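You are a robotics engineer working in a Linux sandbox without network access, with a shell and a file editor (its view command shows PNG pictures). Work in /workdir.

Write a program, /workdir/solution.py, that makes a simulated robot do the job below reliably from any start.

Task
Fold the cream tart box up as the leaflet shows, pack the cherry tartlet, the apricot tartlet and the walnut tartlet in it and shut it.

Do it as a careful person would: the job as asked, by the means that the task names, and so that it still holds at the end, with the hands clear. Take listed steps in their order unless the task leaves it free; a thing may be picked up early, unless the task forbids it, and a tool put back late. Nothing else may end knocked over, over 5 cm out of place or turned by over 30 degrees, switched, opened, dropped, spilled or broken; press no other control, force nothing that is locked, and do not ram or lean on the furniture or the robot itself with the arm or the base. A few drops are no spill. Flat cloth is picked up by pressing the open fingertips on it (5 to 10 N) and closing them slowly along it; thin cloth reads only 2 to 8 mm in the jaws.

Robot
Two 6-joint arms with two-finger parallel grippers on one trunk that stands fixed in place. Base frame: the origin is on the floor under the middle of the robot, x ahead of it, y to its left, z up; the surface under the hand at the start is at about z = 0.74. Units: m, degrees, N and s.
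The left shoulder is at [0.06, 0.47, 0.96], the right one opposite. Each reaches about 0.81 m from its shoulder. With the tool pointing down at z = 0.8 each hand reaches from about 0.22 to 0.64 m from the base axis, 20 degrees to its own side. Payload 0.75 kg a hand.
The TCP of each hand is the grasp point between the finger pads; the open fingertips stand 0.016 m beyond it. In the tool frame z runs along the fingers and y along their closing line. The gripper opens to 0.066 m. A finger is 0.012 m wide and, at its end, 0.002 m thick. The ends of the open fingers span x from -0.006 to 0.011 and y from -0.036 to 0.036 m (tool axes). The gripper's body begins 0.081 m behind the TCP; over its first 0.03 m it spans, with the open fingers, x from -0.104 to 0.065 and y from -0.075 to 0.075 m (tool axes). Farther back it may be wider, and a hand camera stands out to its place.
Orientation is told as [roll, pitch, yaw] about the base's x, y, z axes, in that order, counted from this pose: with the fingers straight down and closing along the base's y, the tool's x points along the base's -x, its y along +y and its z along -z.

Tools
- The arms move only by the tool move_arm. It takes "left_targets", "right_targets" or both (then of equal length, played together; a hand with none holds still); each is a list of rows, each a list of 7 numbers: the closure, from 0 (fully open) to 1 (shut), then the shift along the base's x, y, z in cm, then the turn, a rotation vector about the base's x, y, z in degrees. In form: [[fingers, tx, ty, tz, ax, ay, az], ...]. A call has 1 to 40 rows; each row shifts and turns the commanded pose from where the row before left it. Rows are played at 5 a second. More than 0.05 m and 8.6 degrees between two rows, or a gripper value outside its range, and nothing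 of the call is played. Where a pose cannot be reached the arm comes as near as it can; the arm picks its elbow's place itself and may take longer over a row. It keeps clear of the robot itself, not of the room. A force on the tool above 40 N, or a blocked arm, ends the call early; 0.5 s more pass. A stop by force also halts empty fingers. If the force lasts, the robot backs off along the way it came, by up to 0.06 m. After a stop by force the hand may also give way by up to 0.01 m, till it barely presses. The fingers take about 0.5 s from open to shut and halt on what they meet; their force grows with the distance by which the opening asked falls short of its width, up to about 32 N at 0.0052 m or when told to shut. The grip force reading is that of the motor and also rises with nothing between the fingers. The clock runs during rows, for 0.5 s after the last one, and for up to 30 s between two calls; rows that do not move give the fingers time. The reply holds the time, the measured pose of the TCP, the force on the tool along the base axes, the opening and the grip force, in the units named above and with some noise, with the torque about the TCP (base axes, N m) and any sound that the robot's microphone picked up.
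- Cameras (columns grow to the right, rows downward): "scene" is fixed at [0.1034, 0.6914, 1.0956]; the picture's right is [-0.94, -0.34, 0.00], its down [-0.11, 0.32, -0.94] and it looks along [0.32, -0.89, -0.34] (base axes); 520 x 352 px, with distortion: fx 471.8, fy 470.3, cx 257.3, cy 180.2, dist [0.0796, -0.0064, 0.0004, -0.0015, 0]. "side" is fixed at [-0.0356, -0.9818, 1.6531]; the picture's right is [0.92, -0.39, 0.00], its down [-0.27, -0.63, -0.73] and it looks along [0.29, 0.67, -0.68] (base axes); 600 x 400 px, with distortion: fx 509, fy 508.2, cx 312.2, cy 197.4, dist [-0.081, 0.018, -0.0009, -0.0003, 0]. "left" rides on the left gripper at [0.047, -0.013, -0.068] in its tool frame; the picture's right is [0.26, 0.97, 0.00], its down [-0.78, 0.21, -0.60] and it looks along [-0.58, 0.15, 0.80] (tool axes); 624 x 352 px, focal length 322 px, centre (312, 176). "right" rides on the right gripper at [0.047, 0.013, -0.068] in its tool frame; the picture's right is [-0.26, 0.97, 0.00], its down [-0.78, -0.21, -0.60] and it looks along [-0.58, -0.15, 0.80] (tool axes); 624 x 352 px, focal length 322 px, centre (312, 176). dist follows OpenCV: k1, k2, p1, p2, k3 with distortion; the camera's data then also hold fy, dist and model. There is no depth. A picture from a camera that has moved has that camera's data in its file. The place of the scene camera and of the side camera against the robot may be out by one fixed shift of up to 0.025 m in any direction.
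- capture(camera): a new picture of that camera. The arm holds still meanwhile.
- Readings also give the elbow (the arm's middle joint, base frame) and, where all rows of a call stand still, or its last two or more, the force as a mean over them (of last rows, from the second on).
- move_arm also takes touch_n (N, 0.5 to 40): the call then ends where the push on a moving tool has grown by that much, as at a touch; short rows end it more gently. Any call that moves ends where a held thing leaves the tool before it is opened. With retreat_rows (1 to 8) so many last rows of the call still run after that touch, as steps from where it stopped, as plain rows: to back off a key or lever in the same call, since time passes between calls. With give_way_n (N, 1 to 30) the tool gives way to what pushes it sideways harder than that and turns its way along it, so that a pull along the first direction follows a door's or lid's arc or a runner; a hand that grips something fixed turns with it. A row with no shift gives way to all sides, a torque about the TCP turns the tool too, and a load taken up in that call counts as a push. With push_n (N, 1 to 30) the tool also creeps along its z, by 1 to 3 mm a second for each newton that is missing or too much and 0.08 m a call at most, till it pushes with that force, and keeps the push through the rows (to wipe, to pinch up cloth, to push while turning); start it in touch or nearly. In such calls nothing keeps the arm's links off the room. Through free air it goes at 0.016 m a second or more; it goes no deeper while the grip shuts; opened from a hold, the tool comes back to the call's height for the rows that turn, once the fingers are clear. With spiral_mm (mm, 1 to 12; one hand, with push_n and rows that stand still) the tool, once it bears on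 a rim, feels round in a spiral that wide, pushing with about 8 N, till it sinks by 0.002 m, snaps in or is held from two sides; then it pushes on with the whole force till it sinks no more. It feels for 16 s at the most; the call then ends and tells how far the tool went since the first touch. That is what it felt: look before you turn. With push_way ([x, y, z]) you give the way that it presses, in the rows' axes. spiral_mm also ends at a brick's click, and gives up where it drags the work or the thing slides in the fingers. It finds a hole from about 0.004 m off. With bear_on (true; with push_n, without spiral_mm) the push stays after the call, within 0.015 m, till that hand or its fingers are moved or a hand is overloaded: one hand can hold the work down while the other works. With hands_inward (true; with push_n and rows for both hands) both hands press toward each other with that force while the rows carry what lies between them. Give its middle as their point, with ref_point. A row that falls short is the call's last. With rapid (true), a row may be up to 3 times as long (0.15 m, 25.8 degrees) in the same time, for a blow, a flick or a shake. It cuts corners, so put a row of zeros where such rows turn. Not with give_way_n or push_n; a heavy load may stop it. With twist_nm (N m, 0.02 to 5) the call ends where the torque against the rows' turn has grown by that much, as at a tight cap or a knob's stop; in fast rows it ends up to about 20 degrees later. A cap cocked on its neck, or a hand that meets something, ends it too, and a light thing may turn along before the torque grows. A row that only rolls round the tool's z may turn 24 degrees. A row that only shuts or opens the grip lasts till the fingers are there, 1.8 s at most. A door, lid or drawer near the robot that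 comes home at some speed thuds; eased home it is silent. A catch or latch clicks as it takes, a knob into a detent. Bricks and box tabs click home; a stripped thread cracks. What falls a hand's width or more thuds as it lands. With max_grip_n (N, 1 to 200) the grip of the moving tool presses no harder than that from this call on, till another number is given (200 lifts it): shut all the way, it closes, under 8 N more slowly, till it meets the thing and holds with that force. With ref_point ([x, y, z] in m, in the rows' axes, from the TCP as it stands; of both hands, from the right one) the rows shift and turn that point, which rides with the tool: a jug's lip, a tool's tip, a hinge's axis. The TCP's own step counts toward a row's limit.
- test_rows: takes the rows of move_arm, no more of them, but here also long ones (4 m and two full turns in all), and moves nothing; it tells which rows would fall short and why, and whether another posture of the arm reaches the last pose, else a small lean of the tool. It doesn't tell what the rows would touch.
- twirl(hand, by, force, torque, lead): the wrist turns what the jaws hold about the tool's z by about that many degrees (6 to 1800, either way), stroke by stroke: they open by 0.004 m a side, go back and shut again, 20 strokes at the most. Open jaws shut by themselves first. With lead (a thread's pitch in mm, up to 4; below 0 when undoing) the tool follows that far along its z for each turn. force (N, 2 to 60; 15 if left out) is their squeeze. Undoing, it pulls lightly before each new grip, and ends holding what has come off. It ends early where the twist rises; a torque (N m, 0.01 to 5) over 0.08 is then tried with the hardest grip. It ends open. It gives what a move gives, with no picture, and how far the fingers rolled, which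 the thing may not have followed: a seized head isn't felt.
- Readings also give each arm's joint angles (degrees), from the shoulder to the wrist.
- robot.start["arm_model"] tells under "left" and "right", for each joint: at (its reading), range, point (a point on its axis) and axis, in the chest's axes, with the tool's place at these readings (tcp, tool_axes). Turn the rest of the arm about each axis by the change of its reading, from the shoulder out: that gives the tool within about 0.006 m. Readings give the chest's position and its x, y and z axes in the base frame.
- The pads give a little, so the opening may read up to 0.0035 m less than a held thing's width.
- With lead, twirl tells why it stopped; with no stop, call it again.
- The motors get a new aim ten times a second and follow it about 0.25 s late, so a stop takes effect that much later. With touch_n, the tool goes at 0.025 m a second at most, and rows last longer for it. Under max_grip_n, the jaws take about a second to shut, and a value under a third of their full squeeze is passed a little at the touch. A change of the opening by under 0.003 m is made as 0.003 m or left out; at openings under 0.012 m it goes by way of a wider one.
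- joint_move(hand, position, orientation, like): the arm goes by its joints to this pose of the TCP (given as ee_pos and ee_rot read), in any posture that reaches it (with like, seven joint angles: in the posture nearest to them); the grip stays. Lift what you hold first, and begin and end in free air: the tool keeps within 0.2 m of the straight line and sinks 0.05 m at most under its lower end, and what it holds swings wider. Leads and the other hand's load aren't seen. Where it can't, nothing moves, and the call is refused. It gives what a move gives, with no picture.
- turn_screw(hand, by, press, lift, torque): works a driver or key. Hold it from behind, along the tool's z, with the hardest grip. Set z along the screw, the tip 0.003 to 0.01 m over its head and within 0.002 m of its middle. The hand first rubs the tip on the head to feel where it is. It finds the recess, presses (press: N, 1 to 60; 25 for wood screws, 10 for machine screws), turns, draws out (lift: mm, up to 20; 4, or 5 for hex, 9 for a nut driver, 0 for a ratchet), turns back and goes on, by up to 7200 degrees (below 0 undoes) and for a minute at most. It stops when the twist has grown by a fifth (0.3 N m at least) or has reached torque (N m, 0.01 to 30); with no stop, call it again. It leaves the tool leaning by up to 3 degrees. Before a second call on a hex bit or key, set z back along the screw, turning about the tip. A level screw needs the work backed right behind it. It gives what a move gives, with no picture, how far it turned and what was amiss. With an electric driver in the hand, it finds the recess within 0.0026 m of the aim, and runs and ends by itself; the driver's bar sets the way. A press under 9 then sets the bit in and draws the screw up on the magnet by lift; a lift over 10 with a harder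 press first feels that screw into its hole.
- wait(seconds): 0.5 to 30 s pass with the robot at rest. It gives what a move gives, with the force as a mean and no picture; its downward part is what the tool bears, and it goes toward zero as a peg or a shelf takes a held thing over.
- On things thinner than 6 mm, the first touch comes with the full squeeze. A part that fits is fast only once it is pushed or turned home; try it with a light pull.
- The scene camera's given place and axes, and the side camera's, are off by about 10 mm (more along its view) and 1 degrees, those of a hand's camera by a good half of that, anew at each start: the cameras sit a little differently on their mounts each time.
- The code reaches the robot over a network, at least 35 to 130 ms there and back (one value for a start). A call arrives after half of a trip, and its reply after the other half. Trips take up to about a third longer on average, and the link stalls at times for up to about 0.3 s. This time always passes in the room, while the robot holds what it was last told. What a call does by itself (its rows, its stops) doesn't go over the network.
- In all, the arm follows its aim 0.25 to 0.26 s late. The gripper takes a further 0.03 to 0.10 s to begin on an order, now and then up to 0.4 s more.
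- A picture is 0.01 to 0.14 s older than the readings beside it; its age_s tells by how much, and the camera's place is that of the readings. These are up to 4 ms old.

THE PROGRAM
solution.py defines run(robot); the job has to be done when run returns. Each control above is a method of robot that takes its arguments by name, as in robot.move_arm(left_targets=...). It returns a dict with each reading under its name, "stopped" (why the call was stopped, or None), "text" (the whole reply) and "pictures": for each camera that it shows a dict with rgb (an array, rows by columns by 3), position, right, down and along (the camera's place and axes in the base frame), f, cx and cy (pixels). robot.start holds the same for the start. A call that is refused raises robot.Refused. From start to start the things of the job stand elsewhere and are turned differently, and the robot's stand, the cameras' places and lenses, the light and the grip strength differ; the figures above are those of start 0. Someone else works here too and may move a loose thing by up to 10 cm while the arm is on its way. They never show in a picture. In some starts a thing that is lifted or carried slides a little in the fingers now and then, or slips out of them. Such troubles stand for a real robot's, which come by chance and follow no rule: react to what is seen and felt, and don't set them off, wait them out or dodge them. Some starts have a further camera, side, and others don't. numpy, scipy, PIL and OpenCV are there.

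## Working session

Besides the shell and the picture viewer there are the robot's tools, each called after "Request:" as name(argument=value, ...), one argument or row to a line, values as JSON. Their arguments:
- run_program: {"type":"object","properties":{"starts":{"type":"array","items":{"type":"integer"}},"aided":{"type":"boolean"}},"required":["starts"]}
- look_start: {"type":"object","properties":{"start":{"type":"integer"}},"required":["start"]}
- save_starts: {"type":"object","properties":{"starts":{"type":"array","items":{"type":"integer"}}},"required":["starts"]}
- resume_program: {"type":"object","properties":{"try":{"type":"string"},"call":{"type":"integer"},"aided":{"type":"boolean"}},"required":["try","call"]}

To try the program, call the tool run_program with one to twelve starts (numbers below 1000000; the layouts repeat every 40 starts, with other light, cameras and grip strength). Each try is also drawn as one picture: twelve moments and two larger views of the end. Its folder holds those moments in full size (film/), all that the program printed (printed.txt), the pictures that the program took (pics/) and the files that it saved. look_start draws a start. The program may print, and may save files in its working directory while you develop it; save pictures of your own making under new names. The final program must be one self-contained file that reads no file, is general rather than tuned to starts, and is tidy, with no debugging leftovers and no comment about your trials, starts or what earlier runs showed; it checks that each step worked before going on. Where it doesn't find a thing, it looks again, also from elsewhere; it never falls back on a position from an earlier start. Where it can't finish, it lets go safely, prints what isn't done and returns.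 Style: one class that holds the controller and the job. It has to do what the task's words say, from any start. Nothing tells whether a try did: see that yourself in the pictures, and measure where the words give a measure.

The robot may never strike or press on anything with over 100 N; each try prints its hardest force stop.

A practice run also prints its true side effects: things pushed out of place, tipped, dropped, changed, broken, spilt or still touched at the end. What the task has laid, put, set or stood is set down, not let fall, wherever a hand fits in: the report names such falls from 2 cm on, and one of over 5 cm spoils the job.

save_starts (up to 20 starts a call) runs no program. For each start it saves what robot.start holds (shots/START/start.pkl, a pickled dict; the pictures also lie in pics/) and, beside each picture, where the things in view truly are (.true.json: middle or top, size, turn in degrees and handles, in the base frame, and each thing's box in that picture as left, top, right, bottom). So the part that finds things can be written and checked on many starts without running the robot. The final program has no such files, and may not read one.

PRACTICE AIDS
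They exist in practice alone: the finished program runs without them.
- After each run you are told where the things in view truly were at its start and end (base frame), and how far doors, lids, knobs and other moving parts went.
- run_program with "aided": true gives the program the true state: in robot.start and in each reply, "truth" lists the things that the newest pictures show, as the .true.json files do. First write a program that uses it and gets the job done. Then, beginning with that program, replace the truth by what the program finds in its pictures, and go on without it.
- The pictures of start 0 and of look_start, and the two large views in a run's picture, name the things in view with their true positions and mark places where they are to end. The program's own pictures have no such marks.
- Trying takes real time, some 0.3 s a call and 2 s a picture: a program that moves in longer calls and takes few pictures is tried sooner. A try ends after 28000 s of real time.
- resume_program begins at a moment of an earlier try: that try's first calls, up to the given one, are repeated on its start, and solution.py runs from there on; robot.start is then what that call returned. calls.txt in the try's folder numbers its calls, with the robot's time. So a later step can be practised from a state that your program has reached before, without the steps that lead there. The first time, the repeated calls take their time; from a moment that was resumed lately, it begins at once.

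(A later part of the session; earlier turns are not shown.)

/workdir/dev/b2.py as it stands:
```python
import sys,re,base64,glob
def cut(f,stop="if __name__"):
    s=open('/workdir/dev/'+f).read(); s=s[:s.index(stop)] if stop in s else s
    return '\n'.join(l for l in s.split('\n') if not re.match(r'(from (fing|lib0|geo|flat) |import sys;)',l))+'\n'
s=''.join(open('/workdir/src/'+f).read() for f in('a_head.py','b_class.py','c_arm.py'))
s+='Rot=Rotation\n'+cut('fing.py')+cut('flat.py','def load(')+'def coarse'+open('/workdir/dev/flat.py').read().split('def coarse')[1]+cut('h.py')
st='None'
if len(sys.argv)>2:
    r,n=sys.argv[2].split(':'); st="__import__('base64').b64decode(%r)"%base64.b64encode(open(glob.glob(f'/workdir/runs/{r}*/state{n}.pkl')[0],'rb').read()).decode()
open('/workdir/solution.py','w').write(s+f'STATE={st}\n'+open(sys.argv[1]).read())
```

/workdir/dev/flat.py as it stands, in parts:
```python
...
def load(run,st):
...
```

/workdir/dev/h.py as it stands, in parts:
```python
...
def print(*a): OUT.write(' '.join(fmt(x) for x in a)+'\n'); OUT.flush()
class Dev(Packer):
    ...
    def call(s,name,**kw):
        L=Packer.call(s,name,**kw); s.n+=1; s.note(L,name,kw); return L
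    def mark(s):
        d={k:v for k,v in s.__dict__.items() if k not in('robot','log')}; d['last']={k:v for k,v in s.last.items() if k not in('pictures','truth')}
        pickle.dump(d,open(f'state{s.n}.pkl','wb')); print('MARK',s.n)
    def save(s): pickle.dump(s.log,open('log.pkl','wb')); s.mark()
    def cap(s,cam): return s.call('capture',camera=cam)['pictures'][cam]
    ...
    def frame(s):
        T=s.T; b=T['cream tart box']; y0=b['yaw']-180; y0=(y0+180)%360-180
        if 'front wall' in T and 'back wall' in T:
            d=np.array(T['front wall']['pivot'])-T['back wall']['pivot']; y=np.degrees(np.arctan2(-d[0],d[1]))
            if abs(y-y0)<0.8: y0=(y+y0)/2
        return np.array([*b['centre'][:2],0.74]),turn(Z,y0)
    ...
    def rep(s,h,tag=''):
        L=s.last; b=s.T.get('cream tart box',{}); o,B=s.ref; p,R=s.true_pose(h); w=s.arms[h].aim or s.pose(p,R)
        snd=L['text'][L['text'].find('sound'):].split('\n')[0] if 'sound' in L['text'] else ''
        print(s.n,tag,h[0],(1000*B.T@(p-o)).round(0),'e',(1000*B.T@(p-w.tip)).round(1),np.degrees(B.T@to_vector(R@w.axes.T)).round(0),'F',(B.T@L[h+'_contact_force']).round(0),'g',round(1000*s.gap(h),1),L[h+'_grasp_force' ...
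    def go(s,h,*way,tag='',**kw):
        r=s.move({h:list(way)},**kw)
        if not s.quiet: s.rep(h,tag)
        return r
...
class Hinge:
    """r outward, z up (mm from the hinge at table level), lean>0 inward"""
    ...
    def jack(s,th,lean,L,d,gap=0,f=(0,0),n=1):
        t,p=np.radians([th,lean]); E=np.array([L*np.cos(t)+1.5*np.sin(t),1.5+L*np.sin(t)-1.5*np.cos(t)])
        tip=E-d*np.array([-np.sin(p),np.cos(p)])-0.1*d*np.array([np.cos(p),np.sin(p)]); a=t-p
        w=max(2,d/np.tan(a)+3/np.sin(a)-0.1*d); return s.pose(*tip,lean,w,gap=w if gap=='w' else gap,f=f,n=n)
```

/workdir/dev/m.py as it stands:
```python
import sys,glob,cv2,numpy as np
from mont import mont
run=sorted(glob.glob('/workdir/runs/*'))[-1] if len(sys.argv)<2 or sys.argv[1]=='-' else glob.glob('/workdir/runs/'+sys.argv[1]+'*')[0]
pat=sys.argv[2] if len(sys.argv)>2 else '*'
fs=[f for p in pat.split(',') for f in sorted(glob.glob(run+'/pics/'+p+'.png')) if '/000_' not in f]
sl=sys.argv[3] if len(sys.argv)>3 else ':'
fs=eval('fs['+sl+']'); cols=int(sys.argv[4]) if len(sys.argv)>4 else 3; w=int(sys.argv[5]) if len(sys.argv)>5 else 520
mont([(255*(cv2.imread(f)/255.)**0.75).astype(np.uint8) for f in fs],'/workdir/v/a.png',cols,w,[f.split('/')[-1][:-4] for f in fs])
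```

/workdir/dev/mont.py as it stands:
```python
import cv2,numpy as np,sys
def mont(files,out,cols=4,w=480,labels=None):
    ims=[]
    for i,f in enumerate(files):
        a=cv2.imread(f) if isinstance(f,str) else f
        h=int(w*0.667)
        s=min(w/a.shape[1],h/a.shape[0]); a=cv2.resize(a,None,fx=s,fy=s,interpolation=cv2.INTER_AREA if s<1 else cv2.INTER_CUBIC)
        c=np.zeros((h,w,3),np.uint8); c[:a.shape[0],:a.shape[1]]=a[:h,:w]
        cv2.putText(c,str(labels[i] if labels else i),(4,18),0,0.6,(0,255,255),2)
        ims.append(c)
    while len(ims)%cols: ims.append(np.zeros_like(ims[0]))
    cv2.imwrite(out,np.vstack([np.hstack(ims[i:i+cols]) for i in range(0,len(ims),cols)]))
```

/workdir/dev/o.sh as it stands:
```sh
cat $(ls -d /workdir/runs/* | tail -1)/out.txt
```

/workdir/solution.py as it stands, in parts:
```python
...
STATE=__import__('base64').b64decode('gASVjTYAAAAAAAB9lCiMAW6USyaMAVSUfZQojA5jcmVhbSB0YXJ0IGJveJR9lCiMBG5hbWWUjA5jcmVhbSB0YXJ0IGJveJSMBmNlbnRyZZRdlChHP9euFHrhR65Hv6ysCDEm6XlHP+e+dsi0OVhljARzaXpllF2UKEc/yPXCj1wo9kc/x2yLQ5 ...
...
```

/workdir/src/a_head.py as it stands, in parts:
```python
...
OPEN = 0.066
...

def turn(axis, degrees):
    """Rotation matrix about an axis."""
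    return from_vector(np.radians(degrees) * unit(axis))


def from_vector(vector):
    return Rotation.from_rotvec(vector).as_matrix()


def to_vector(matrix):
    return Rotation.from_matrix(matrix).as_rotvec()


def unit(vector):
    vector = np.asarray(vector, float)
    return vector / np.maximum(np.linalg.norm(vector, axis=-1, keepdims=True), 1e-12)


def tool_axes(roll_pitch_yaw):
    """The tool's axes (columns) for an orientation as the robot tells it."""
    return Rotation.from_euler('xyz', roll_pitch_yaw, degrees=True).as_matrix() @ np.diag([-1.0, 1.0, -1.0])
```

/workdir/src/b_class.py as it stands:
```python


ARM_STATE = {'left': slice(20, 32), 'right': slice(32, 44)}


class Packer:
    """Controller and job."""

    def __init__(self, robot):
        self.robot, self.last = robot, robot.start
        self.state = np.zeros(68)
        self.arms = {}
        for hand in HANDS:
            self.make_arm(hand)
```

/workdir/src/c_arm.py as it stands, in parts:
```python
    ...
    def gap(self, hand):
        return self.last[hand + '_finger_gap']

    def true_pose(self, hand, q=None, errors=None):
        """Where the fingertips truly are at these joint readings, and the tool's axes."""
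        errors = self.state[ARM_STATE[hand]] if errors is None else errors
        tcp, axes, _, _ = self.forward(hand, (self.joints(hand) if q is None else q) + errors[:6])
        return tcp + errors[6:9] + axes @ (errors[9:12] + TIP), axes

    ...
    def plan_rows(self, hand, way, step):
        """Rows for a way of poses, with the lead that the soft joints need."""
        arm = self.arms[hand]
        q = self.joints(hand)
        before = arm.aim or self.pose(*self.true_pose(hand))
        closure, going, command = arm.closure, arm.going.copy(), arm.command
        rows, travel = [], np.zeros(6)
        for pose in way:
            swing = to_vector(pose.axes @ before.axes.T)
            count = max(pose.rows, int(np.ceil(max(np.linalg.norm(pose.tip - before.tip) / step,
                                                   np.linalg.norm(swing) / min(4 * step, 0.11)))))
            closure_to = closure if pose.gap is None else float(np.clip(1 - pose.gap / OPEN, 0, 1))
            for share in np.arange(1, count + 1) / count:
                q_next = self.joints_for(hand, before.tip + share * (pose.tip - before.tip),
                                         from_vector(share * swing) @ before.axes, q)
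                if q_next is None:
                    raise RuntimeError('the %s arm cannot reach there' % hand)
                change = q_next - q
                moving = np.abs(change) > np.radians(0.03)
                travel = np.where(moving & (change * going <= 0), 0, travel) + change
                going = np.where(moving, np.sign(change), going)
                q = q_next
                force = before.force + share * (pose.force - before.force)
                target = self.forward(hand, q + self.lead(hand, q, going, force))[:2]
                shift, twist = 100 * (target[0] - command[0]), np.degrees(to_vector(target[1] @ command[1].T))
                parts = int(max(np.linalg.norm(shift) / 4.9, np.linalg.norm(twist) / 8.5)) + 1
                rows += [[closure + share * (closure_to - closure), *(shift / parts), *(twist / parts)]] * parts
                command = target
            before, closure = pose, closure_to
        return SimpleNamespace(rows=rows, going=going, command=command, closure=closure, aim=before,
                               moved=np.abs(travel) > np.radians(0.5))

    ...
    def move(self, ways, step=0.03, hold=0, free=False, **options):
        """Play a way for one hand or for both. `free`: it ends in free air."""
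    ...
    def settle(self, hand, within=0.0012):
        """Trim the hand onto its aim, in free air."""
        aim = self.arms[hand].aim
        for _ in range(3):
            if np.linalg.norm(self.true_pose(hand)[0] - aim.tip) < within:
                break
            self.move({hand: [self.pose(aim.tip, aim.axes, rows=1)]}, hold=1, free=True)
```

Request:
resume_program(
  try="028_start8",
  call=38,
  aided=true,
)

```text
start 8: the program ran to its end; ended at 74 s after 16 calls; force stops 0; side effects: none; picture: runs/029_start8/film.png
truly, at the start (base frame, m): cream tart box middle [0.391, -0.061, 0.741], turned 169.0 degrees; cherry tartlet middle [0.416, 0.274, 0.754], turned -110.0 degrees; cream tart box inside top [0.391, -0.063, 0.743], turned 169.0 degrees; apricot tartlet middle [0.492, 0.242, 0.754], turned -70.0 degrees; walnut tartlet middle [0.567, 0.21, 0.754], turned -30.0 degrees; cream tart box right side middle [0.271, -0.039, 0.741], turned to 0.0 degrees (shut 90.0, open 0.0); cream tart box back wall middle [0.37, -0.176, 0.741], turned to -0.0 degrees (shut 90.0, open 0.0); black baking tray middle [0.492, 0.242, 0.746], turned -110.0 degrees; cream tart box right back ear middle [0.25, -0.153, 0.741], turned to 0.0 degrees (shut 90.0, open 0.0); cream tart box inner wall middle [0.423, 0.109, 0.741], turned to 0.0 degrees (shut 90.0, open 0.0); cream tart box front wall middle [0.413, 0.054, 0.741], turned to -0.0 degrees (shut 90.0, open 0.0); cream tart box right front ear middle [0.292, 0.077, 0.741], turned to -0.0 degrees (shut 90.0, open 0.0); cream tart box left side middle [0.512, -0.083, 0.741], turned to 0.0 degrees (shut 90.0, open 0.0); cream tart box wall top middle [0.418, 0.082, 0.741], turned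 to -0.0 degrees (shut 90.0, open 0.0); cream tart box left back ear middle [0.491, -0.198, 0.741], turned to 0.0 degrees (shut 90.0, open 0.0); cream tart box lid middle [0.35, -0.285, 0.741], turned to 0.0 degrees (shut 90.0, open 0.0)
truly, at the end (base frame, m): cream tart box middle [0.35, -0.053, 0.742], turned 169.0 degrees; cherry tartlet middle [0.416, 0.274, 0.754], turned -110.0 degrees; cream tart box inside top [0.349, -0.054, 0.743], turned 169.0 degrees; apricot tartlet middle [0.492, 0.242, 0.754], turned -70.0 degrees; walnut tartlet middle [0.567, 0.21, 0.754], turned -30.0 degrees; cream tart box left side middle [0.455, -0.074, 0.764], turned to 65.6 degrees (shut 90.0, open 0.0); cream tart box left back ear middle [0.433, -0.188, 0.764], turned to -0.2 degrees (shut 90.0, open 0.0); cream tart box back wall middle [0.327, -0.167, 0.742], turned to -0.0 degrees (shut 90.0, open 0.0); cream tart box left front ear middle [0.478, 0.041, 0.764], turned to -0.3 degrees (shut 90.0, open 0.0); cream tart box left lid wing middle [0.415, -0.302, 0.742], turned to 0.2 degrees (shut 90.0, open 0.0); cream tart box front wall middle [0.372, 0.062, 0.742], turned to 0.1 degrees (shut 90.0, open 0.0); cream tart box lid middle [0.305, -0.276, 0.741], turned to 0.0 degrees (shut 90.0, open 0.0); tart box leaflet middle [0.695, -0.157, 0.873], turned -77.0 degrees; cream tart box wall top middle [0.378, 0.09, 0.742], turned to 0.0 degrees (shut 90.0, open 0.0); cream tart box right side middle [0.229, -0.029, 0.742], turned to 0.7 degrees (shut 90.0, open 0.0); cream tart box inner wall middle [0.383, 0.117, 0.742], turned to 0.0 degrees (shut 90.0, open 0.0)
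truly, parts that move: cream tart box right side turns from 90 (shut) to 0 (open) degrees: 0 at the start, 0 to 0.8 on the way, 0.7 at the end; cream tart box back wall turns from 90 (shut) to 0 (open) degrees: -0 at the start, -4.4 to 0.4 on the way, -0 at the end; cream tart box right back ear turns from 90 (shut) to 0 (open) degrees: 0 at the start, 0 to 0.4 on the way, 0.4 at the end; cream tart box inner wall turns from 90 (shut) to 0 (open) degrees: 0 at the start, 0 to 0 on the way, 0 at the end; cream tart box front wall turns from 90 (shut) to 0 (open) degrees: -0 at the start, -0 to 0.9 on the way, 0.1 at the end; cream tart box right front ear turns from 90 (shut) to 0 (open) degrees: -0 at the start, -0 to -0 on the way, -0 at the end; cream tart box left side turns from 90 (shut) to 0 (open) degrees: 0 at the start, 0 to 132.8 on the way, 65.6 at the end; cream tart box wall top turns from 90 (shut) to 0 (open) degrees: -0 at the start, -0 to -0 on the way, 0 at the end
```

```bash
cd /workdir && sh dev/o.sh; python3 dev/m.py - '*' ':' 2 624
```

```text
39  r [119 -55 13] e [-3.3 -5.2 -5.9] [-1 1 0] F [-6 -7 1] g 65.5 0.2   | [0 0 2] 168.0  ls=18 lbe=1
43  r [124 -47 9] e [2.2 2.9 4.5] [0 0 0] F [-3 -4 0] g 65.5 0.1   | [0 0 2] 168.0  ls=18 lbe=1
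44  r [124 -49 6] e [-0.8 1.2 2.4] [0 0 0] F [-5 -6 1] g 35.5 0.2   | [0 0 2] 168.0  ls=18 lbe=1
MARK 44
45  r [127 -47 17] e [0.3 3 7.7] [1 0 0] F [5 7 1] g 20.3 14.7   | [1 0 1] 168.0  ls=33 lbe=1
46  r [125 -48 24] e [-0.9 2.3 4.5] [1 0 0] F [5 7 1] g 14.3 20.3   | [1 0 1] 168.0  ls=45 lbe=1
47  r [119 -45 36] e [-1.6 5.1 8.2] [1 0 0] F [4 6 2] g 5.9 23.6   | [8 3 1] 169.0  ls=71 lbe=1
48  r [109 -49 38] e [0.3 1 3.2] [1 0 0] F [5 8 -1] g 4.4 18.3   | [6 -1 2] 168.0  ls=82 lbe=1
49  r [94 -49 39] e [-1 1.3 1.5] [0 0 0] F [4 6 -3] g 2.1 33.5   | [3 0 2] 168.0  ls=99 lbe=1
50  r [82 -49 36] e [0.3 0.6 2.2] [1 0 0] F [2 6 -2] g 1.9 32.8   | [1 -1 3] 168.0 1 ls=116 lbe=1
51  r [74 -49 30] e [0.1 1.2 1.3] [0 0 0] F [-1 2 2] g 1.9 33.4   | [1 0 3] 168.0 1 ls=133
MARK 53
54 REL r [103 -50 32] e [0.6 0.1 2.2] [0 0 0] F [-5 -6 1] g 60.4 0.1   | [-20 -1 2] 169.0  ls=66
MARK 54
```

```bash
cd /workdir && cat > dev/e14.py <<'E'
def run(robot):
    c=Dev(robot,STATE); P=c.P_; k=dict(hold=1,free=True); h='right'
    H=Hinge(c,h,(97.5,-50),(1,0),90); L=50.4; d=14
    for T in(10,30,60):
        for t in range(0,T,30): c.call('wait',seconds=min(30,T))
        c.rep(h,'held')
        c.go(h,H.jack(110,20,L,d,n=3),H.jack(82,0,L,d,n=3),H.jack(82,0,L,d,gap=40,n=2),hold=3,tag='REL')
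        c.call('wait',seconds=15); c.rep(h,'later')
        if T<60: c.go(h,H.jack(82,0,L,d,n=3),H.jack(110,20,L,d,n=4),H.jack(132,45,L,d,n=4))
    c.save()
E
python3 dev/b2.py dev/e14.py 029:53; python3 - <<'E'
import pickle,numpy as np
for r,ns in(('028_start8',(36,37)),('029_start8',(39,40,41,42,43))):
    for e in pickle.load(open(f'runs/{r}/log.pkl','rb')):
        if e['n'] in ns and e['name']=='move_arm': print(e['n'],np.round(np.sum(e['kw']['right_targets'],0),2)[1:],e['L']['right_ee_pos'],e['L']['right_joint angles'])
E
```

```text
36 [ 3.64  1.43  5.31  1.3  -6.28  1.76] [0.4601, -0.1839, 0.7771] [49.1, 36.7, 0.0, 107.8, -79.5, 36.0, 38.6]
37 [-3.25 -3.34  9.73  4.33 30.91  0.51] [0.4237, -0.2122, 0.8668] [39.2, 20.5, 0.0, 101.2, -11.3, 50.5, -33.4]
39 [  5.5    8.35 -10.87   1.81  19.17  -1.47] [0.4781, -0.129, 0.765] [37.5, 55.2, 0.0, 58.2, 4.8, 71.4, -41.7]
40 [ 0.65  1.11  2.4   1.38 -2.29 -0.06] [0.4857, -0.1232, 0.7769] [37.5, 55.2, 0.0, 55.5, 4.8, 72.8, -41.6]
41 [-0.46 -0.36 -0.56 -0.43  0.54 -0.03] [0.4834, -0.1254, 0.772] [37.6, 54.9, 0.0, 57.2, 4.5, 71.4, -41.5]
42 [-0.11  0.04 -1.11 -0.41  0.98 -0.07] [0.483, -0.1247, 0.7723] [37.6, 54.9, 0.0, 57.1, 4.7, 71.5, -41.5]
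43 [ 0.11  0.09 -1.41  0.27 -0.31  0.73] [0.485, -0.1228, 0.7614] [37.6, 56.5, 0.0, 56.2, 4.9, 70.6, -41.5]
```

Request:
resume_program(
  try="029_start8",
  call=53,
  aided=true,
)

```text
start 8: the program ran to its end; ended at 237 s after 12 calls; force stops 0; side effects: none; picture: runs/030_start8/film.png
truly, at the start (base frame, m): cream tart box middle [0.391, -0.061, 0.741], turned 169.0 degrees; cherry tartlet middle [0.416, 0.274, 0.754], turned -110.0 degrees; cream tart box inside top [0.391, -0.063, 0.743], turned 169.0 degrees; apricot tartlet middle [0.492, 0.242, 0.754], turned -70.0 degrees; walnut tartlet middle [0.567, 0.21, 0.754], turned -30.0 degrees; cream tart box right side middle [0.271, -0.039, 0.741], turned to 0.0 degrees (shut 90.0, open 0.0); cream tart box back wall middle [0.37, -0.176, 0.741], turned to -0.0 degrees (shut 90.0, open 0.0); black baking tray middle [0.492, 0.242, 0.746], turned -110.0 degrees; cream tart box right back ear middle [0.25, -0.153, 0.741], turned to 0.0 degrees (shut 90.0, open 0.0); cream tart box inner wall middle [0.423, 0.109, 0.741], turned to 0.0 degrees (shut 90.0, open 0.0); cream tart box front wall middle [0.413, 0.054, 0.741], turned to -0.0 degrees (shut 90.0, open 0.0); cream tart box right front ear middle [0.292, 0.077, 0.741], turned to -0.0 degrees (shut 90.0, open 0.0); cream tart box left side middle [0.512, -0.083, 0.741], turned to 0.0 degrees (shut 90.0, open 0.0); cream tart box wall top middle [0.418, 0.082, 0.741], turned to -0.0 degrees (shut 90.0, open 0.0); cream tart box left back ear middle [0.491, -0.198, 0.741], turned to 0.0 degrees (shut 90.0, open 0.0); cream tart box lid middle [0.35, -0.285, 0.741], turned to 0.0 degrees (shut 90.0, open 0.0)
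truly, at the end (base frame, m): cream tart box middle [0.374, -0.056, 0.742], turned 169.0 degrees; cherry tartlet middle [0.416, 0.274, 0.754], turned -110.0 degrees; cream tart box inside top [0.374, -0.058, 0.743], turned 169.0 degrees; apricot tartlet middle [0.492, 0.242, 0.754], turned -70.0 degrees; walnut tartlet middle [0.567, 0.21, 0.754], turned -30.0 degrees; cream tart box left side middle [0.475, -0.076, 0.766], turned to 79.8 degrees (shut 90.0, open 0.0); cream tart box left back ear middle [0.452, -0.19, 0.766], turned to -0.9 degrees (shut 90.0, open 0.0); cream tart box back wall middle [0.352, -0.171, 0.742], turned to -0.2 degrees (shut 90.0, open 0.0); cream tart box left front ear middle [0.497, 0.039, 0.766], turned to -0.3 degrees (shut 90.0, open 0.0); cream tart box left lid wing middle [0.44, -0.305, 0.742], turned to 0.2 degrees (shut 90.0, open 0.0); cream tart box front wall middle [0.397, 0.058, 0.742], turned to 0.3 degrees (shut 90.0, open 0.0); cream tart box lid middle [0.33, -0.28, 0.741], turned to 0.2 degrees (shut 90.0, open 0.0); cream tart box wall top middle [0.403, 0.086, 0.742], turned to 0.0 degrees (shut 90.0, open 0.0); tart box leaflet middle [0.695, -0.157, 0.873], turned -77.0 degrees; cream tart box right side middle [0.254, -0.032, 0.742], turned to 0.7 degrees (shut 90.0, open 0.0); cream tart box right back ear middle [0.232, -0.147, 0.742], turned to 0.7 degrees (shut 90.0, open 0.0)
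truly, parts that move: cream tart box right side turns from 90 (shut) to 0 (open) degrees: 0 at the start, 0 to 0.8 on the way, 0.7 at the end; cream tart box back wall turns from 90 (shut) to 0 (open) degrees: -0 at the start, -0.7 to 0.6 on the way, -0.2 at the end; cream tart box right back ear turns from 90 (shut) to 0 (open) degrees: 0 at the start, 0 to 0.7 on the way, 0.7 at the end; cream tart box inner wall turns from 90 (shut) to 0 (open) degrees: 0 at the start, 0 to 0 on the way, 0 at the end; cream tart box front wall turns from 90 (shut) to 0 (open) degrees: -0 at the start, -0 to 0.9 on the way, 0.3 at the end; cream tart box right front ear turns from 90 (shut) to 0 (open) degrees: -0 at the start, -0 to -0 on the way, -0 at the end; cream tart box left side turns from 90 (shut) to 0 (open) degrees: 0 at the start, 0 to 134 on the way, 79.8 at the end; cream tart box wall top turns from 90 (shut) to 0 (open) degrees: -0 at the start, -0 to -0 on the way, 0 at the end
```

```bash
cd /workdir && sh dev/o.sh
```

```text
54 held r [74 -49 30] e [-0.4 1 1.4] [0 0 0] F [0 1 2] g 1.9 32.6   | [1 0 3] 168.0 1 ls=133
55 REL r [103 -49 38] e [0.6 0.7 0.6] [0 0 0] F [-6 -7 1] g 39.7 0.0   | [5 -2 2] 169.0  ls=79
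56 later r [103 -49 38] e [0.6 0.7 0.6] [0 0 0] F [-6 -7 1] g 39.7 0.0   | [5 -2 2] 169.0  ls=79
57  r [72 -49 29] e [-1.2 1.3 1.1] [0 0 0] F [0 2 2] g 1.7 33.1   | [-3 3 3] 169.0 1 ls=133
58 held r [72 -49 30] e [-0.8 0.8 1.3] [0 0 0] F [1 1 2] g 1.7 32.9   | [-3 3 3] 169.0 1 ls=133
59 REL r [103 -50 39] e [0.1 0.5 1.9] [0 0 0] F [-4 -4 0] g 39.7 0.1   | [3 1 2] 169.0  ls=79
60 later r [103 -50 39] e [0.1 0.5 1.9] [0 0 0] F [-3 -4 1] g 39.7 0.1   | [3 1 2] 169.0  ls=79
61  r [73 -48 30] e [-0.4 1.6 1.3] [0 0 0] F [1 2 2] g 1.7 33.3   | [1 2 2] 168.0  ls=134
63 held r [73 -50 30] e [0.3 0.4 1.3] [0 0 0] F [0 2 2] g 1.7 32.7   | [1 1 1] 168.0  ls=134
64 REL r [102 -49 39] e [-0.6 1.2 1.9] [0 0 0] F [-6 -7 2] g 39.7 0.1   | [4 1 2] 169.0  ls=80
65 later r [102 -49 39] e [-0.6 1.2 1.9] [0 0 0] F [-5 -7 1] g 39.7 0.0   | [4 1 2] 169.0  ls=80
MARK 65
```

```bash
cd /workdir && python3 - <<'E'
s=open('src/c_arm.py').read()
s=s.replace("""        rows, travel = [], np.zeros(6)
""","""        rows, travel, trailing = [], np.zeros(6), np.zeros(6)
""")
s=s.replace("""                travel = np.where(moving & (change * going <= 0), 0, travel) + change
""","""                travel = np.where(moving & (change * going <= 0), -trailing, travel) + np.abs(change)
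                trailing = 0.5 * trailing + np.abs(change)
""")
s=s.replace("moved=np.abs(travel) > np.radians(0.5)","moved=travel > np.radians(0.5)")
open('src/c_arm.py','w').write(s)
s=open('src/a_head.py').read()
s=s.replace('''

def turn(axis''','''
TABLE = 0.740
CARD = 0.003
MM = 0.001


def both_sides(half):
    return half + [(-u, v) for u, v in half[::-1]]


def make_panels():
    """The blank in mm: u points away from the robot, v toward the front wall.

    Each panel has its parent, a point of its crease, its way outward from there, and its outline."""
    panels = {
        'base': (None, (0, 0), (0, 0), both_sides([(97.5, -91.6), (97.5, 91.6)])),
        'front wall': ('base', (0, 91.6), (0, 1), both_sides([(97.7, 91.6), (97.7, 141.6)])),
        'wall top': ('front wall', (0, 141.6), (0, 1), both_sides([(94.2, 141.6), (94.0, 148.5)])),
        'inner wall': ('wall top', (0, 148.5), (0, 1), both_sides(
            [(94.0, 148.5), (92.2, 194.9), (72, 194.9), (71, 197.9), (38, 197.9), (37, 194.9)])),
        'back wall': ('base', (0, -91.6), (0, -1), both_sides([(97.5, -141.6), (97.5, -91.6)])),
        'lid': ('back wall', (0, -141.6), (0, -1), both_sides([(93.3, -314), (93.3, -141.6)])),
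        'flap': ('lid', (0, -314), (0, -1), both_sides([(77, -356.7), (88, -314)]))}
    for side, sign in (('far', 1), ('near', -1)):
        def mirrored(outline):
            return [(sign * u, v) for u, v in outline[::sign]]
        panels[side + ' side'] = ('base', (sign * 97.5, 0), (sign, 0), mirrored(
            [(97.5, -88.4), (147.9, -88.4), (147.9, 88.4), (97.5, 88.4)]))
        panels[side + ' front ear'] = (side + ' side', (sign * 97.5, 88.2), (0, 1), mirrored(
            [(99.8, 88.2), (146, 88.2), (146, 128.5), (136, 147), (99.8, 147)]))
        panels[side + ' back ear'] = (side + ' side', (sign * 97.5, -88.2), (0, -1), mirrored(
            [(100, -145.9), (135.5, -145.9), (146, -126.5), (146, -88.2), (100, -88.2)]))
        panels[side + ' wing'] = ('lid', (sign * 93, -141.6), (sign, 0), mirrored(
            [(93, -307.8), (135, -291.5), (135, -193), (122.6, -170.6), (111.5, -157.5), (101, -149.7), (93, -148)]))
    return {name: SimpleNamespace(parent=parent, crease=np.array([*crease, 1.5]) * MM, out=np.array([*out, 0.0]),
                                  outline=np.array(outline) * MM, index=5 + number)
            for number, (name, (parent, crease, out, outline)) in enumerate(panels.items())}


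PANELS = make_panels()
SET = 0.59                               # the share of a held bend that the card keeps


def turn(axis''')
s+='''

def hand_axes(back, bracket):
    """Tool axes, given the way from the fingertips to the wrist and the side that the hand camera sees."""
    z = -unit(back)
    x = -unit(bracket - z * (z @ bracket))
    return np.column_stack([x, np.cross(z, x), z])


def polar(radius, degrees):
    return radius * np.array([np.cos(np.radians(degrees)), np.sin(np.radians(degrees))])
'''
open('src/a_head.py','w').write(s)
E
cat > src/d_box.py <<'E'

    # ------------------------------------------------------------------ the box's shape

    def frames(self, state=None):
        """For each panel, the rotation and shift that carry it from the flat blank to where it is."""
        state = self.state if state is None else state
        frames = {'base': (from_vector(state[3:6]), state[:3])}
        for name, panel in PANELS.items():
            if panel.parent:
                rotation, shift = frames[panel.parent]
                bend = from_vector(np.cross(panel.out, Z) * state[panel.index])
                frames[name] = rotation @ bend, shift + rotation @ (panel.crease - bend @ panel.crease)
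        return frames

    def angle(self, name):
        return np.degrees(self.state[PANELS[name].index])

    def box_axes(self):
        return turn(Z, np.degrees(self.state[5]))

    def box_point(self, u, v, z):
        """A point in mm from the middle of the box's base, with z from the table."""
        return self.state[:3] + self.box_axes() @ np.array([u, v, z]) * MM

    def crease(self, name, along=0.0, bracket=Y):
        """A panel's crease, at so many mm along it from its point. `bracket` (box axes) tells which way is along."""
        panel = PANELS[name]
        rotation, shift = self.frames()[panel.parent]
        return SimpleNamespace(point=shift + rotation @ (panel.crease + bracket * along * MM),
                               out=rotation @ panel.out, up=rotation[:, 2], along=rotation @ bracket)

    def astride(self, crease, place, lean, width, finger=0, gap=None, force=(0, 0), rows=1):
        """A pose with the jaws across a crease, leaning inward by `lean`.

        `place` (mm outward and up from the crease) is that of the outer (1) or inner (-1) fingertip or of
        the point between them (0) when the jaws stand `width` apart."""
        plane = np.column_stack([crease.out, crease.up])
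        middle = np.array(place) - finger * polar(width / 2, lean)
        return self.pose(crease.point + plane @ middle * MM, hand_axes(plane @ polar(1, 90 + lean), crease.along),
                         (width if gap is None else gap) * MM, plane @ force, rows)
E
cat > src/f_job.py <<'E'

    # ------------------------------------------------------------------ moves

    def go(self, hand, *way, **options):
        return self.move({hand: way}, **options)

    def shifted(self, pose, shift, rows=1, force=(0, 0, 0)):
        return self.pose(pose.tip + shift, pose.axes, pose.gap, force, rows)

    def here(self, hand):
        return self.arms[hand].aim or self.pose(*self.true_pose(hand))

    def travel(self, hand, pose, height=0.12):
        """Go to a pose in free air by way of a safe height."""
        start, level = self.here(hand), TABLE + height
        way = []
        if start.tip[2] < level:
            way.append(self.pose([*start.tip[:2], level], start.axes))
        over = self.pose([*pose.tip[:2], max(level, pose.tip[2])], pose.axes, pose.gap)
        way += self.by_joints(hand, way[-1] if way else start, over)
        self.go(hand, *way, pose, self.shifted(pose, 0, rows=1), free=True)

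    def by_joints(self, hand, start, goal):
        """Poses on a straight line that roll the wrist the way round that its range allows."""
        arm = self.arms[hand]
        rolls = []
        for pose in (start, goal):
            heading = np.arctan2(pose.tip[1] - arm.points[0][1], pose.tip[0] - arm.points[0][0])
            tilt = Rotation.align_vectors([pose.axes[:, 2]], [-Z])[0]
            level = tilt.inv().as_matrix() @ pose.axes
            roll = (np.arctan2(-level[1, 0], -level[0, 0]) - heading + np.pi) % (2 * np.pi) - np.pi
            rolls.append(np.r_[tilt.as_rotvec(), heading + roll])
        way = []
        for share in (0.25, 0.5, 0.75, 1):
            now = rolls[0] + share * (rolls[1] - rolls[0])
            way.append(self.pose(start.tip + share * (goal.tip - start.tip),
                                 from_vector(now[:3]) @ tool_axes([0, 0, np.degrees(now[3])]), goal.gap))
        return way

    def come_down(self, hand, pose, last=0.010, height=0.12):
        """Travel to just above a pose and trim the hand's place there."""
        self.travel(hand, self.shifted(pose, (last + 0.02) * Z), height)
        self.go(hand, self.shifted(pose, last * Z, rows=3), hold=1, free=True)
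        self.settle(hand, 0.002)

    def pause(self, seconds):
        self.call('wait', seconds=seconds)

    # ------------------------------------------------------------------ folds

    def pinch_up(self, hand, crease, length, lean=-4.0):
        """Take a flat panel between its edge and the groove of its crease and bend it off the table."""
        width = min(length + 17, 66)

        def edge(lean, width, press, gap=None, rows=1, outside=0):
            return self.astride(crease, (length + outside, -1.5), lean, width, 1, gap, (0, -press), rows)

        def groove(lean, press=8, gap=0, rows=2):
            return self.astride(crease, (1.5, -0.5), lean, length - 2 if not gap else gap, -1, gap, (0, -press), rows)

        self.come_down(hand, edge(lean, width, 0, outside=7))
        self.go(hand, edge(lean, width, 4, rows=3, outside=7), edge(lean, width, 14, rows=2, outside=7),
                edge(lean + 1, width - 5, 14, rows=2, outside=2), edge(lean + 2, width - 10, 14, rows=2),
                edge(lean + 3, length - 2, 14, gap=length - 12, rows=4), hold=2, max_grip_n=22)
        caught = abs(self.gap(hand) / MM - length + 3.5) < 3.5
        if caught:
            self.go(hand, groove(8), groove(45, rows=7))
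            caught = abs(self.gap(hand) / MM - length + 3.5) < 3.5
        if caught:
            self.pause(4)
            self.go(hand, groove(22, rows=4), groove(22, press=0, gap=length + 12, rows=3))
        self.go(hand, self.pose(self.here(hand).tip + 0.022 * Z, self.here(hand).axes, OPEN, rows=2), free=True)
        return caught

    def on_faces(self, crease, edge, slope, lean, depth, gap=0, rows=2):
        """A pose with a panel's edge `depth` up the outer pad and the inner fingertip on the panel's face."""
        skew = np.radians(slope - lean)
        width = max(2.0, depth / np.tan(skew) + 3 / np.sin(skew) - 0.1 * depth)
        tip = edge + polar(1.5, slope - 90) - polar(depth, 90 + lean) - polar(0.1 * depth, lean)
        return self.astride(crease, tip, lean, width, 1, width if gap is None else gap, rows=rows)

    def bend_over(self, hand, crease, edge_at, start, peak):
        """Grip a slightly raised panel by its faces, bend it to `peak` and hold it there till it has set.

        `edge_at` gives the place of the panel's edge for each slope."""
        depth = min(edge_at(start)[1] - 1, 24)
        first = self.on_faces(crease, edge_at(start), start, -8, depth, gap=None, rows=4)
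        wide = self.astride(crease, edge_at(start) + (9, -depth - 1), -8, 66, 1, rows=3)
        self.come_down(hand, wide, last=0.012, height=0.04)
        way = [self.on_faces(crease, edge_at(slope), slope, np.interp(slope, [20, 55, 95, 135], [-7, 0, 12, 47]), depth)
               for slope in np.linspace(start + 7, peak, 8)]
        self.go(hand, wide, first, *way, max_grip_n=25)
        if not 0.0008 < self.gap(hand) < 0.008:
            return False
        self.pause(8)
        self.go(hand, *[self.on_faces(crease, edge_at(slope), slope, slope - 90, depth, rows=3)
                        for slope in (110, SET * peak + 3)])
        return True

    def let_go(self, hand, gap=0.03, rise=0.04):
        here = self.here(hand)
        self.go(hand, self.pose(here.tip, here.axes, gap, rows=2), self.pose(here.tip, here.axes, rows=2),
                self.pose(here.tip - rise * here.axes[:, 2], here.axes, rows=2), free=True)

    def carry_box(self, hand, x, y, yaw):
        """Slide the box, which the hand holds, to a new place."""
        here, swing = self.here(hand), turn(Z, yaw - np.degrees(self.state[5]))
        goal = np.array([x, y, self.state[2]])
        self.go(hand, self.pose(goal + swing @ (here.tip - self.state[:3]), swing @ here.axes, rows=3), step=0.012)
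        self.state[:3], self.state[5] = goal, np.radians(yaw)

    def hold_down(self, hand, u, v, lean, press=15, height=0.12):
        """Press the shut fingers on the card, leaning toward the hand's own side."""
        axes, side = self.box_axes(), 1 if hand == 'left' else -1
        pose = self.pose(self.box_point(u, v, 3 + 2 * np.sin(np.radians(lean))),
                         hand_axes(axes @ np.r_[0, polar(1, 90 - side * lean)], axes[:, 0]), 0.0)
        self.come_down(hand, pose, height=height)
        self.go(hand, self.shifted(pose, 0, 2), self.shifted(pose, 0, 2, -press * Z))

    def lift_off(self, hand, rise=0.05):
        here = self.here(hand)
        self.go(hand, self.shifted(here, 0, 2), self.shifted(here, 0.008 * Z, 2), self.shifted(here, rise * Z, 2), free=True)

    def roll_in(self, hand, name, along, radius, peak, flip, height=0.12):
        """Grip an ear or a wing from the end of its crease and fold it in by a roll of the wrist."""
        panel = PANELS[name]
        crease = self.crease(name, along, PANELS[panel.parent].out)
        plane = np.column_stack([crease.out, crease.up])

        def at(angle, gap, rows=1):
            way = plane @ polar(1, angle)
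            return self.pose(crease.point + radius * MM * way, hand_axes(crease.along, flip * way), gap, rows=rows)

        start = self.angle(name)
        ready = at(start, 0.034, rows=3)
        self.travel(hand, self.shifted(ready, 0.045 * crease.along), height)
        self.go(hand, ready, hold=1, free=True)
        self.go(hand, at(start, 0.0005, rows=3), hold=2, max_grip_n=20)
        if not 0.0008 < self.gap(hand) < 0.008:
            self.let_go(hand)
            return False
        self.go(hand, *[at(angle, None) for angle in np.arange(start + 6, peak, 6)], at(peak, None))
        self.pause(8)
        self.go(hand, *[at(angle, None) for angle in np.linspace(peak, SET * peak, 11)[1:]])
        self.let_go(hand, 0.02)
        return True
E
cat > dev/h2.py <<'E'
NAMES={n:n.replace('far','left').replace('near','right').replace('wing','lid wing').replace('flap','lid flap') for n in PANELS if n!='base'}
SHORT={n:''.join(w[0] for w in n.split()) for n in NAMES}; SHORT.update({'front wall':'FW','wall top':'WT','inner wall':'IW','back wall':'BW','lid':'LID','flap':'FL'})
class Dev2(Dev):
    def go(s,h,*way,tag='',**kw):
        r=s.move({h:list(way)},**kw)
        if not s.quiet and (not kw.get('free') or not r): s.rep(h,tag)
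        return r
    def rep(s,h,tag=''):
        L=s.last; b=s.T.get('cream tart box',{}); o,B=s.state[:3],s.box_axes(); p,R=s.true_pose(h); w=s.arms[h].aim or s.pose(p,R)
        snd=' '.join(l for l in L['text'].split('\n') if 'sound' in l or 'heard' in l)
        o2,B2=s.frame(); A={SHORT[n]:s.T[t]['now'] for n,t in NAMES.items() if t in s.T}; old=getattr(s,'shown',{}); ch={k:v for k,v in A.items() if abs(v-old.get(k,0))>1.5}; s.shown={**old,**ch}
        print(s.n,tag,h[0],(1000*B.T@(p-o)).round(0),'e',(1000*B.T@(p-w.tip)).round(0),'F',(B.T@L[h+'_contact_force']).round(0),'g',round(1000*s.gap(h),1),round(L[h+'_grasp_force']),L['stopped'] or ('REACH' if 'out of reach' in L['text'] else ''),snd,'|',np.r_[1e3*(B.T@(o2-o))[:2],np.degrees(to_vector(B2@B.T)[2])].round(0),b.get('tilt') or '',' '.join('%s=%.0f'%kv for kv in ch.items()))
    def peek(s,*cams):
        for cam in cams or ('side',): s.cap(cam)
        o,B=s.frame(); s.state[:3]=o; s.state[3:6]=to_vector(B)
        for n,t in NAMES.items():
            if t in s.T: s.state[PANELS[n].index]=np.radians(s.T[t]['now'])
        print('PEEK',s.n,o[:2],round(np.degrees(s.state[5]),1),' '.join('%s=%.0f'%(SHORT[n],s.angle(n)) for n in NAMES if abs(s.angle(n))>1.5))
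    def pause(s,t): Packer.pause(s,t)
def guard(f):
    def run(robot):
        c=Dev2(robot,STATE)
        try: f(c)
        except Exception:
            import traceback; print(traceback.format_exc()[-900:])
        c.save()
    return run
E
sed -i "s/('a_head.py','b_class.py','c_arm.py')/('a_head.py','b_class.py','c_arm.py','d_box.py','f_job.py')/; s/+cut('h.py')/+cut('h.py')+cut('h2.py')/" dev/b2.py
cat > dev/e15.py <<'E'
@guard
def run(c):
    h='right'; c.move({'left':[c.pose([0.3,0.3,1.0],tool_axes([0,0,0]))]},free=True); c.peek()
    for side,along,goal in(('far',-50,(0.39,-0.17,0)),('near',0,None)):
        cr=c.crease(side+' side',along)
        if not c.pinch_up(h,cr,50.4): return
        if not c.bend_over(h,cr,lambda a:polar(50.4,a),22,135): return
        if goal: c.carry_box(h,*goal)
        c.let_go(h); c.peek(); c.mark()
E
python3 dev/b2.py dev/e15.py 015:20
```

```text
(no output)
```

Request:
resume_program(
  try="015_start8",
  call=20,
  aided=true,
)

```text
start 8: the program ran to its end; ended at 44 s after 6 calls; force stops 0; side effects: none; picture: runs/031_start8/film.png
truly, at the start (base frame, m): cream tart box middle [0.391, -0.061, 0.741], turned 169.0 degrees; cherry tartlet middle [0.416, 0.274, 0.754], turned -110.0 degrees; cream tart box inside top [0.391, -0.063, 0.743], turned 169.0 degrees; apricot tartlet middle [0.492, 0.242, 0.754], turned -70.0 degrees; walnut tartlet middle [0.567, 0.21, 0.754], turned -30.0 degrees; cream tart box right side middle [0.271, -0.039, 0.741], turned to 0.0 degrees (shut 90.0, open 0.0); cream tart box back wall middle [0.37, -0.176, 0.741], turned to -0.0 degrees (shut 90.0, open 0.0); black baking tray middle [0.492, 0.242, 0.746], turned -110.0 degrees; cream tart box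 right back ear middle [0.25, -0.153, 0.741], turned to 0.0 degrees (shut 90.0, open 0.0); cream tart box inner wall middle [0.423, 0.109, 0.741], turned to 0.0 degrees (shut 90.0, open 0.0); cream tart box front wall middle [0.413, 0.054, 0.741], turned to -0.0 degrees (shut 90.0, open 0.0); cream tart box right front ear middle [0.292, 0.077, 0.741], turned to -0.0 degrees (shut 90.0, open 0.0); cream tart box left side middle [0.512, -0.083, 0.741], turned to 0.0 degrees (shut 90.0, open 0.0); cream tart box wall top middle [0.418, 0.082, 0.741], turned to -0.0 degrees (shut 90.0, open 0.0); cream tart box left back ear middle [0.491, -0.198, 0.741], turned to 0.0 degrees (shut 90.0, open 0.0); cream tart box lid middle [0.35, -0.285, 0.741], turned to 0.0 degrees (shut 90.0, open 0.0)
truly, at the end (base frame, m): cream tart box middle [0.383, -0.06, 0.742], turned 169.0 degrees; cherry tartlet middle [0.416, 0.274, 0.754], turned -110.0 degrees; cream tart box inside top [0.382, -0.062, 0.743], turned 169.0 degrees; apricot tartlet middle [0.492, 0.242, 0.754], turned -70.0 degrees; walnut tartlet middle [0.567, 0.21, 0.754], turned -30.0 degrees; cream tart box left side middle [0.503, -0.083, 0.742], turned to 0.0 degrees (shut 90.0, open 0.0); cream tart box left back ear middle [0.481, -0.197, 0.742], turned to 0.0 degrees (shut 90.0, open 0.0); cream tart box back wall middle [0.361, -0.175, 0.741], turned to -0.0 degrees (shut 90.0, open 0.0); cream tart box left front ear middle [0.525, 0.032, 0.742], turned to 0.0 degrees (shut 90.0, open 0.0); tart box leaflet middle [0.694, -0.157, 0.873], turned -77.0 degrees; cream tart box left lid wing middle [0.45, -0.309, 0.742], turned to 0.0 degrees (shut 90.0, open 0.0); cream tart box front wall middle [0.405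, 0.055, 0.742], turned to 0.0 degrees (shut 90.0, open 0.0); cream tart box lid middle [0.34, -0.284, 0.741], turned to 0.0 degrees (shut 90.0, open 0.0); cream tart box wall top middle [0.41, 0.083, 0.742], turned to -0.0 degrees (shut 90.0, open 0.0); cream tart box inner wall middle [0.415, 0.11, 0.742], turned to -0.0 degrees (shut 90.0, open 0.0); cream tart box right side middle [0.262, -0.037, 0.742], turned to 0.0 degrees (shut 90.0, open 0.0)
truly, parts that move: cream tart box right side turns from 90 (shut) to 0 (open) degrees: 0 at the start, 0 to 0 on the way, 0 at the end; cream tart box back wall turns from 90 (shut) to 0 (open) degrees: -0 at the start, -0 to -0 on the way, -0 at the end; cream tart box right back ear turns from 90 (shut) to 0 (open) degrees: 0 at the start, 0 to 0 on the way, 0 at the end; cream tart box inner wall turns from 90 (shut) to 0 (open) degrees: 0 at the start, 0 to 0 on the way, -0 at the end; cream tart box front wall turns from 90 (shut) to 0 (open) degrees: -0 at the start, -0 to -0 on the way, 0 at the end; cream tart box right front ear turns from 90 (shut) to 0 (open) degrees: -0 at the start, -0 to -0 on the way, -0 at the end; cream tart box left side turns from 90 (shut) to 0 (open) degrees: 0 at the start, 0 to 0 on the way, 0 at the end; cream tart box wall top turns from 90 (shut) to 0 (open) degrees: -0 at the start, -0 to -0 on the way, -0 at the end
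```

```bash
cd /workdir && sh dev/o.sh
```

```text
PEEK 22 [0.391 -0.061] -10.7 
25  r [124 -52 4] e [0 -2 4] F [5 4 11] g 40.9 7   | [-3 -1 0]  
MARK 26
```

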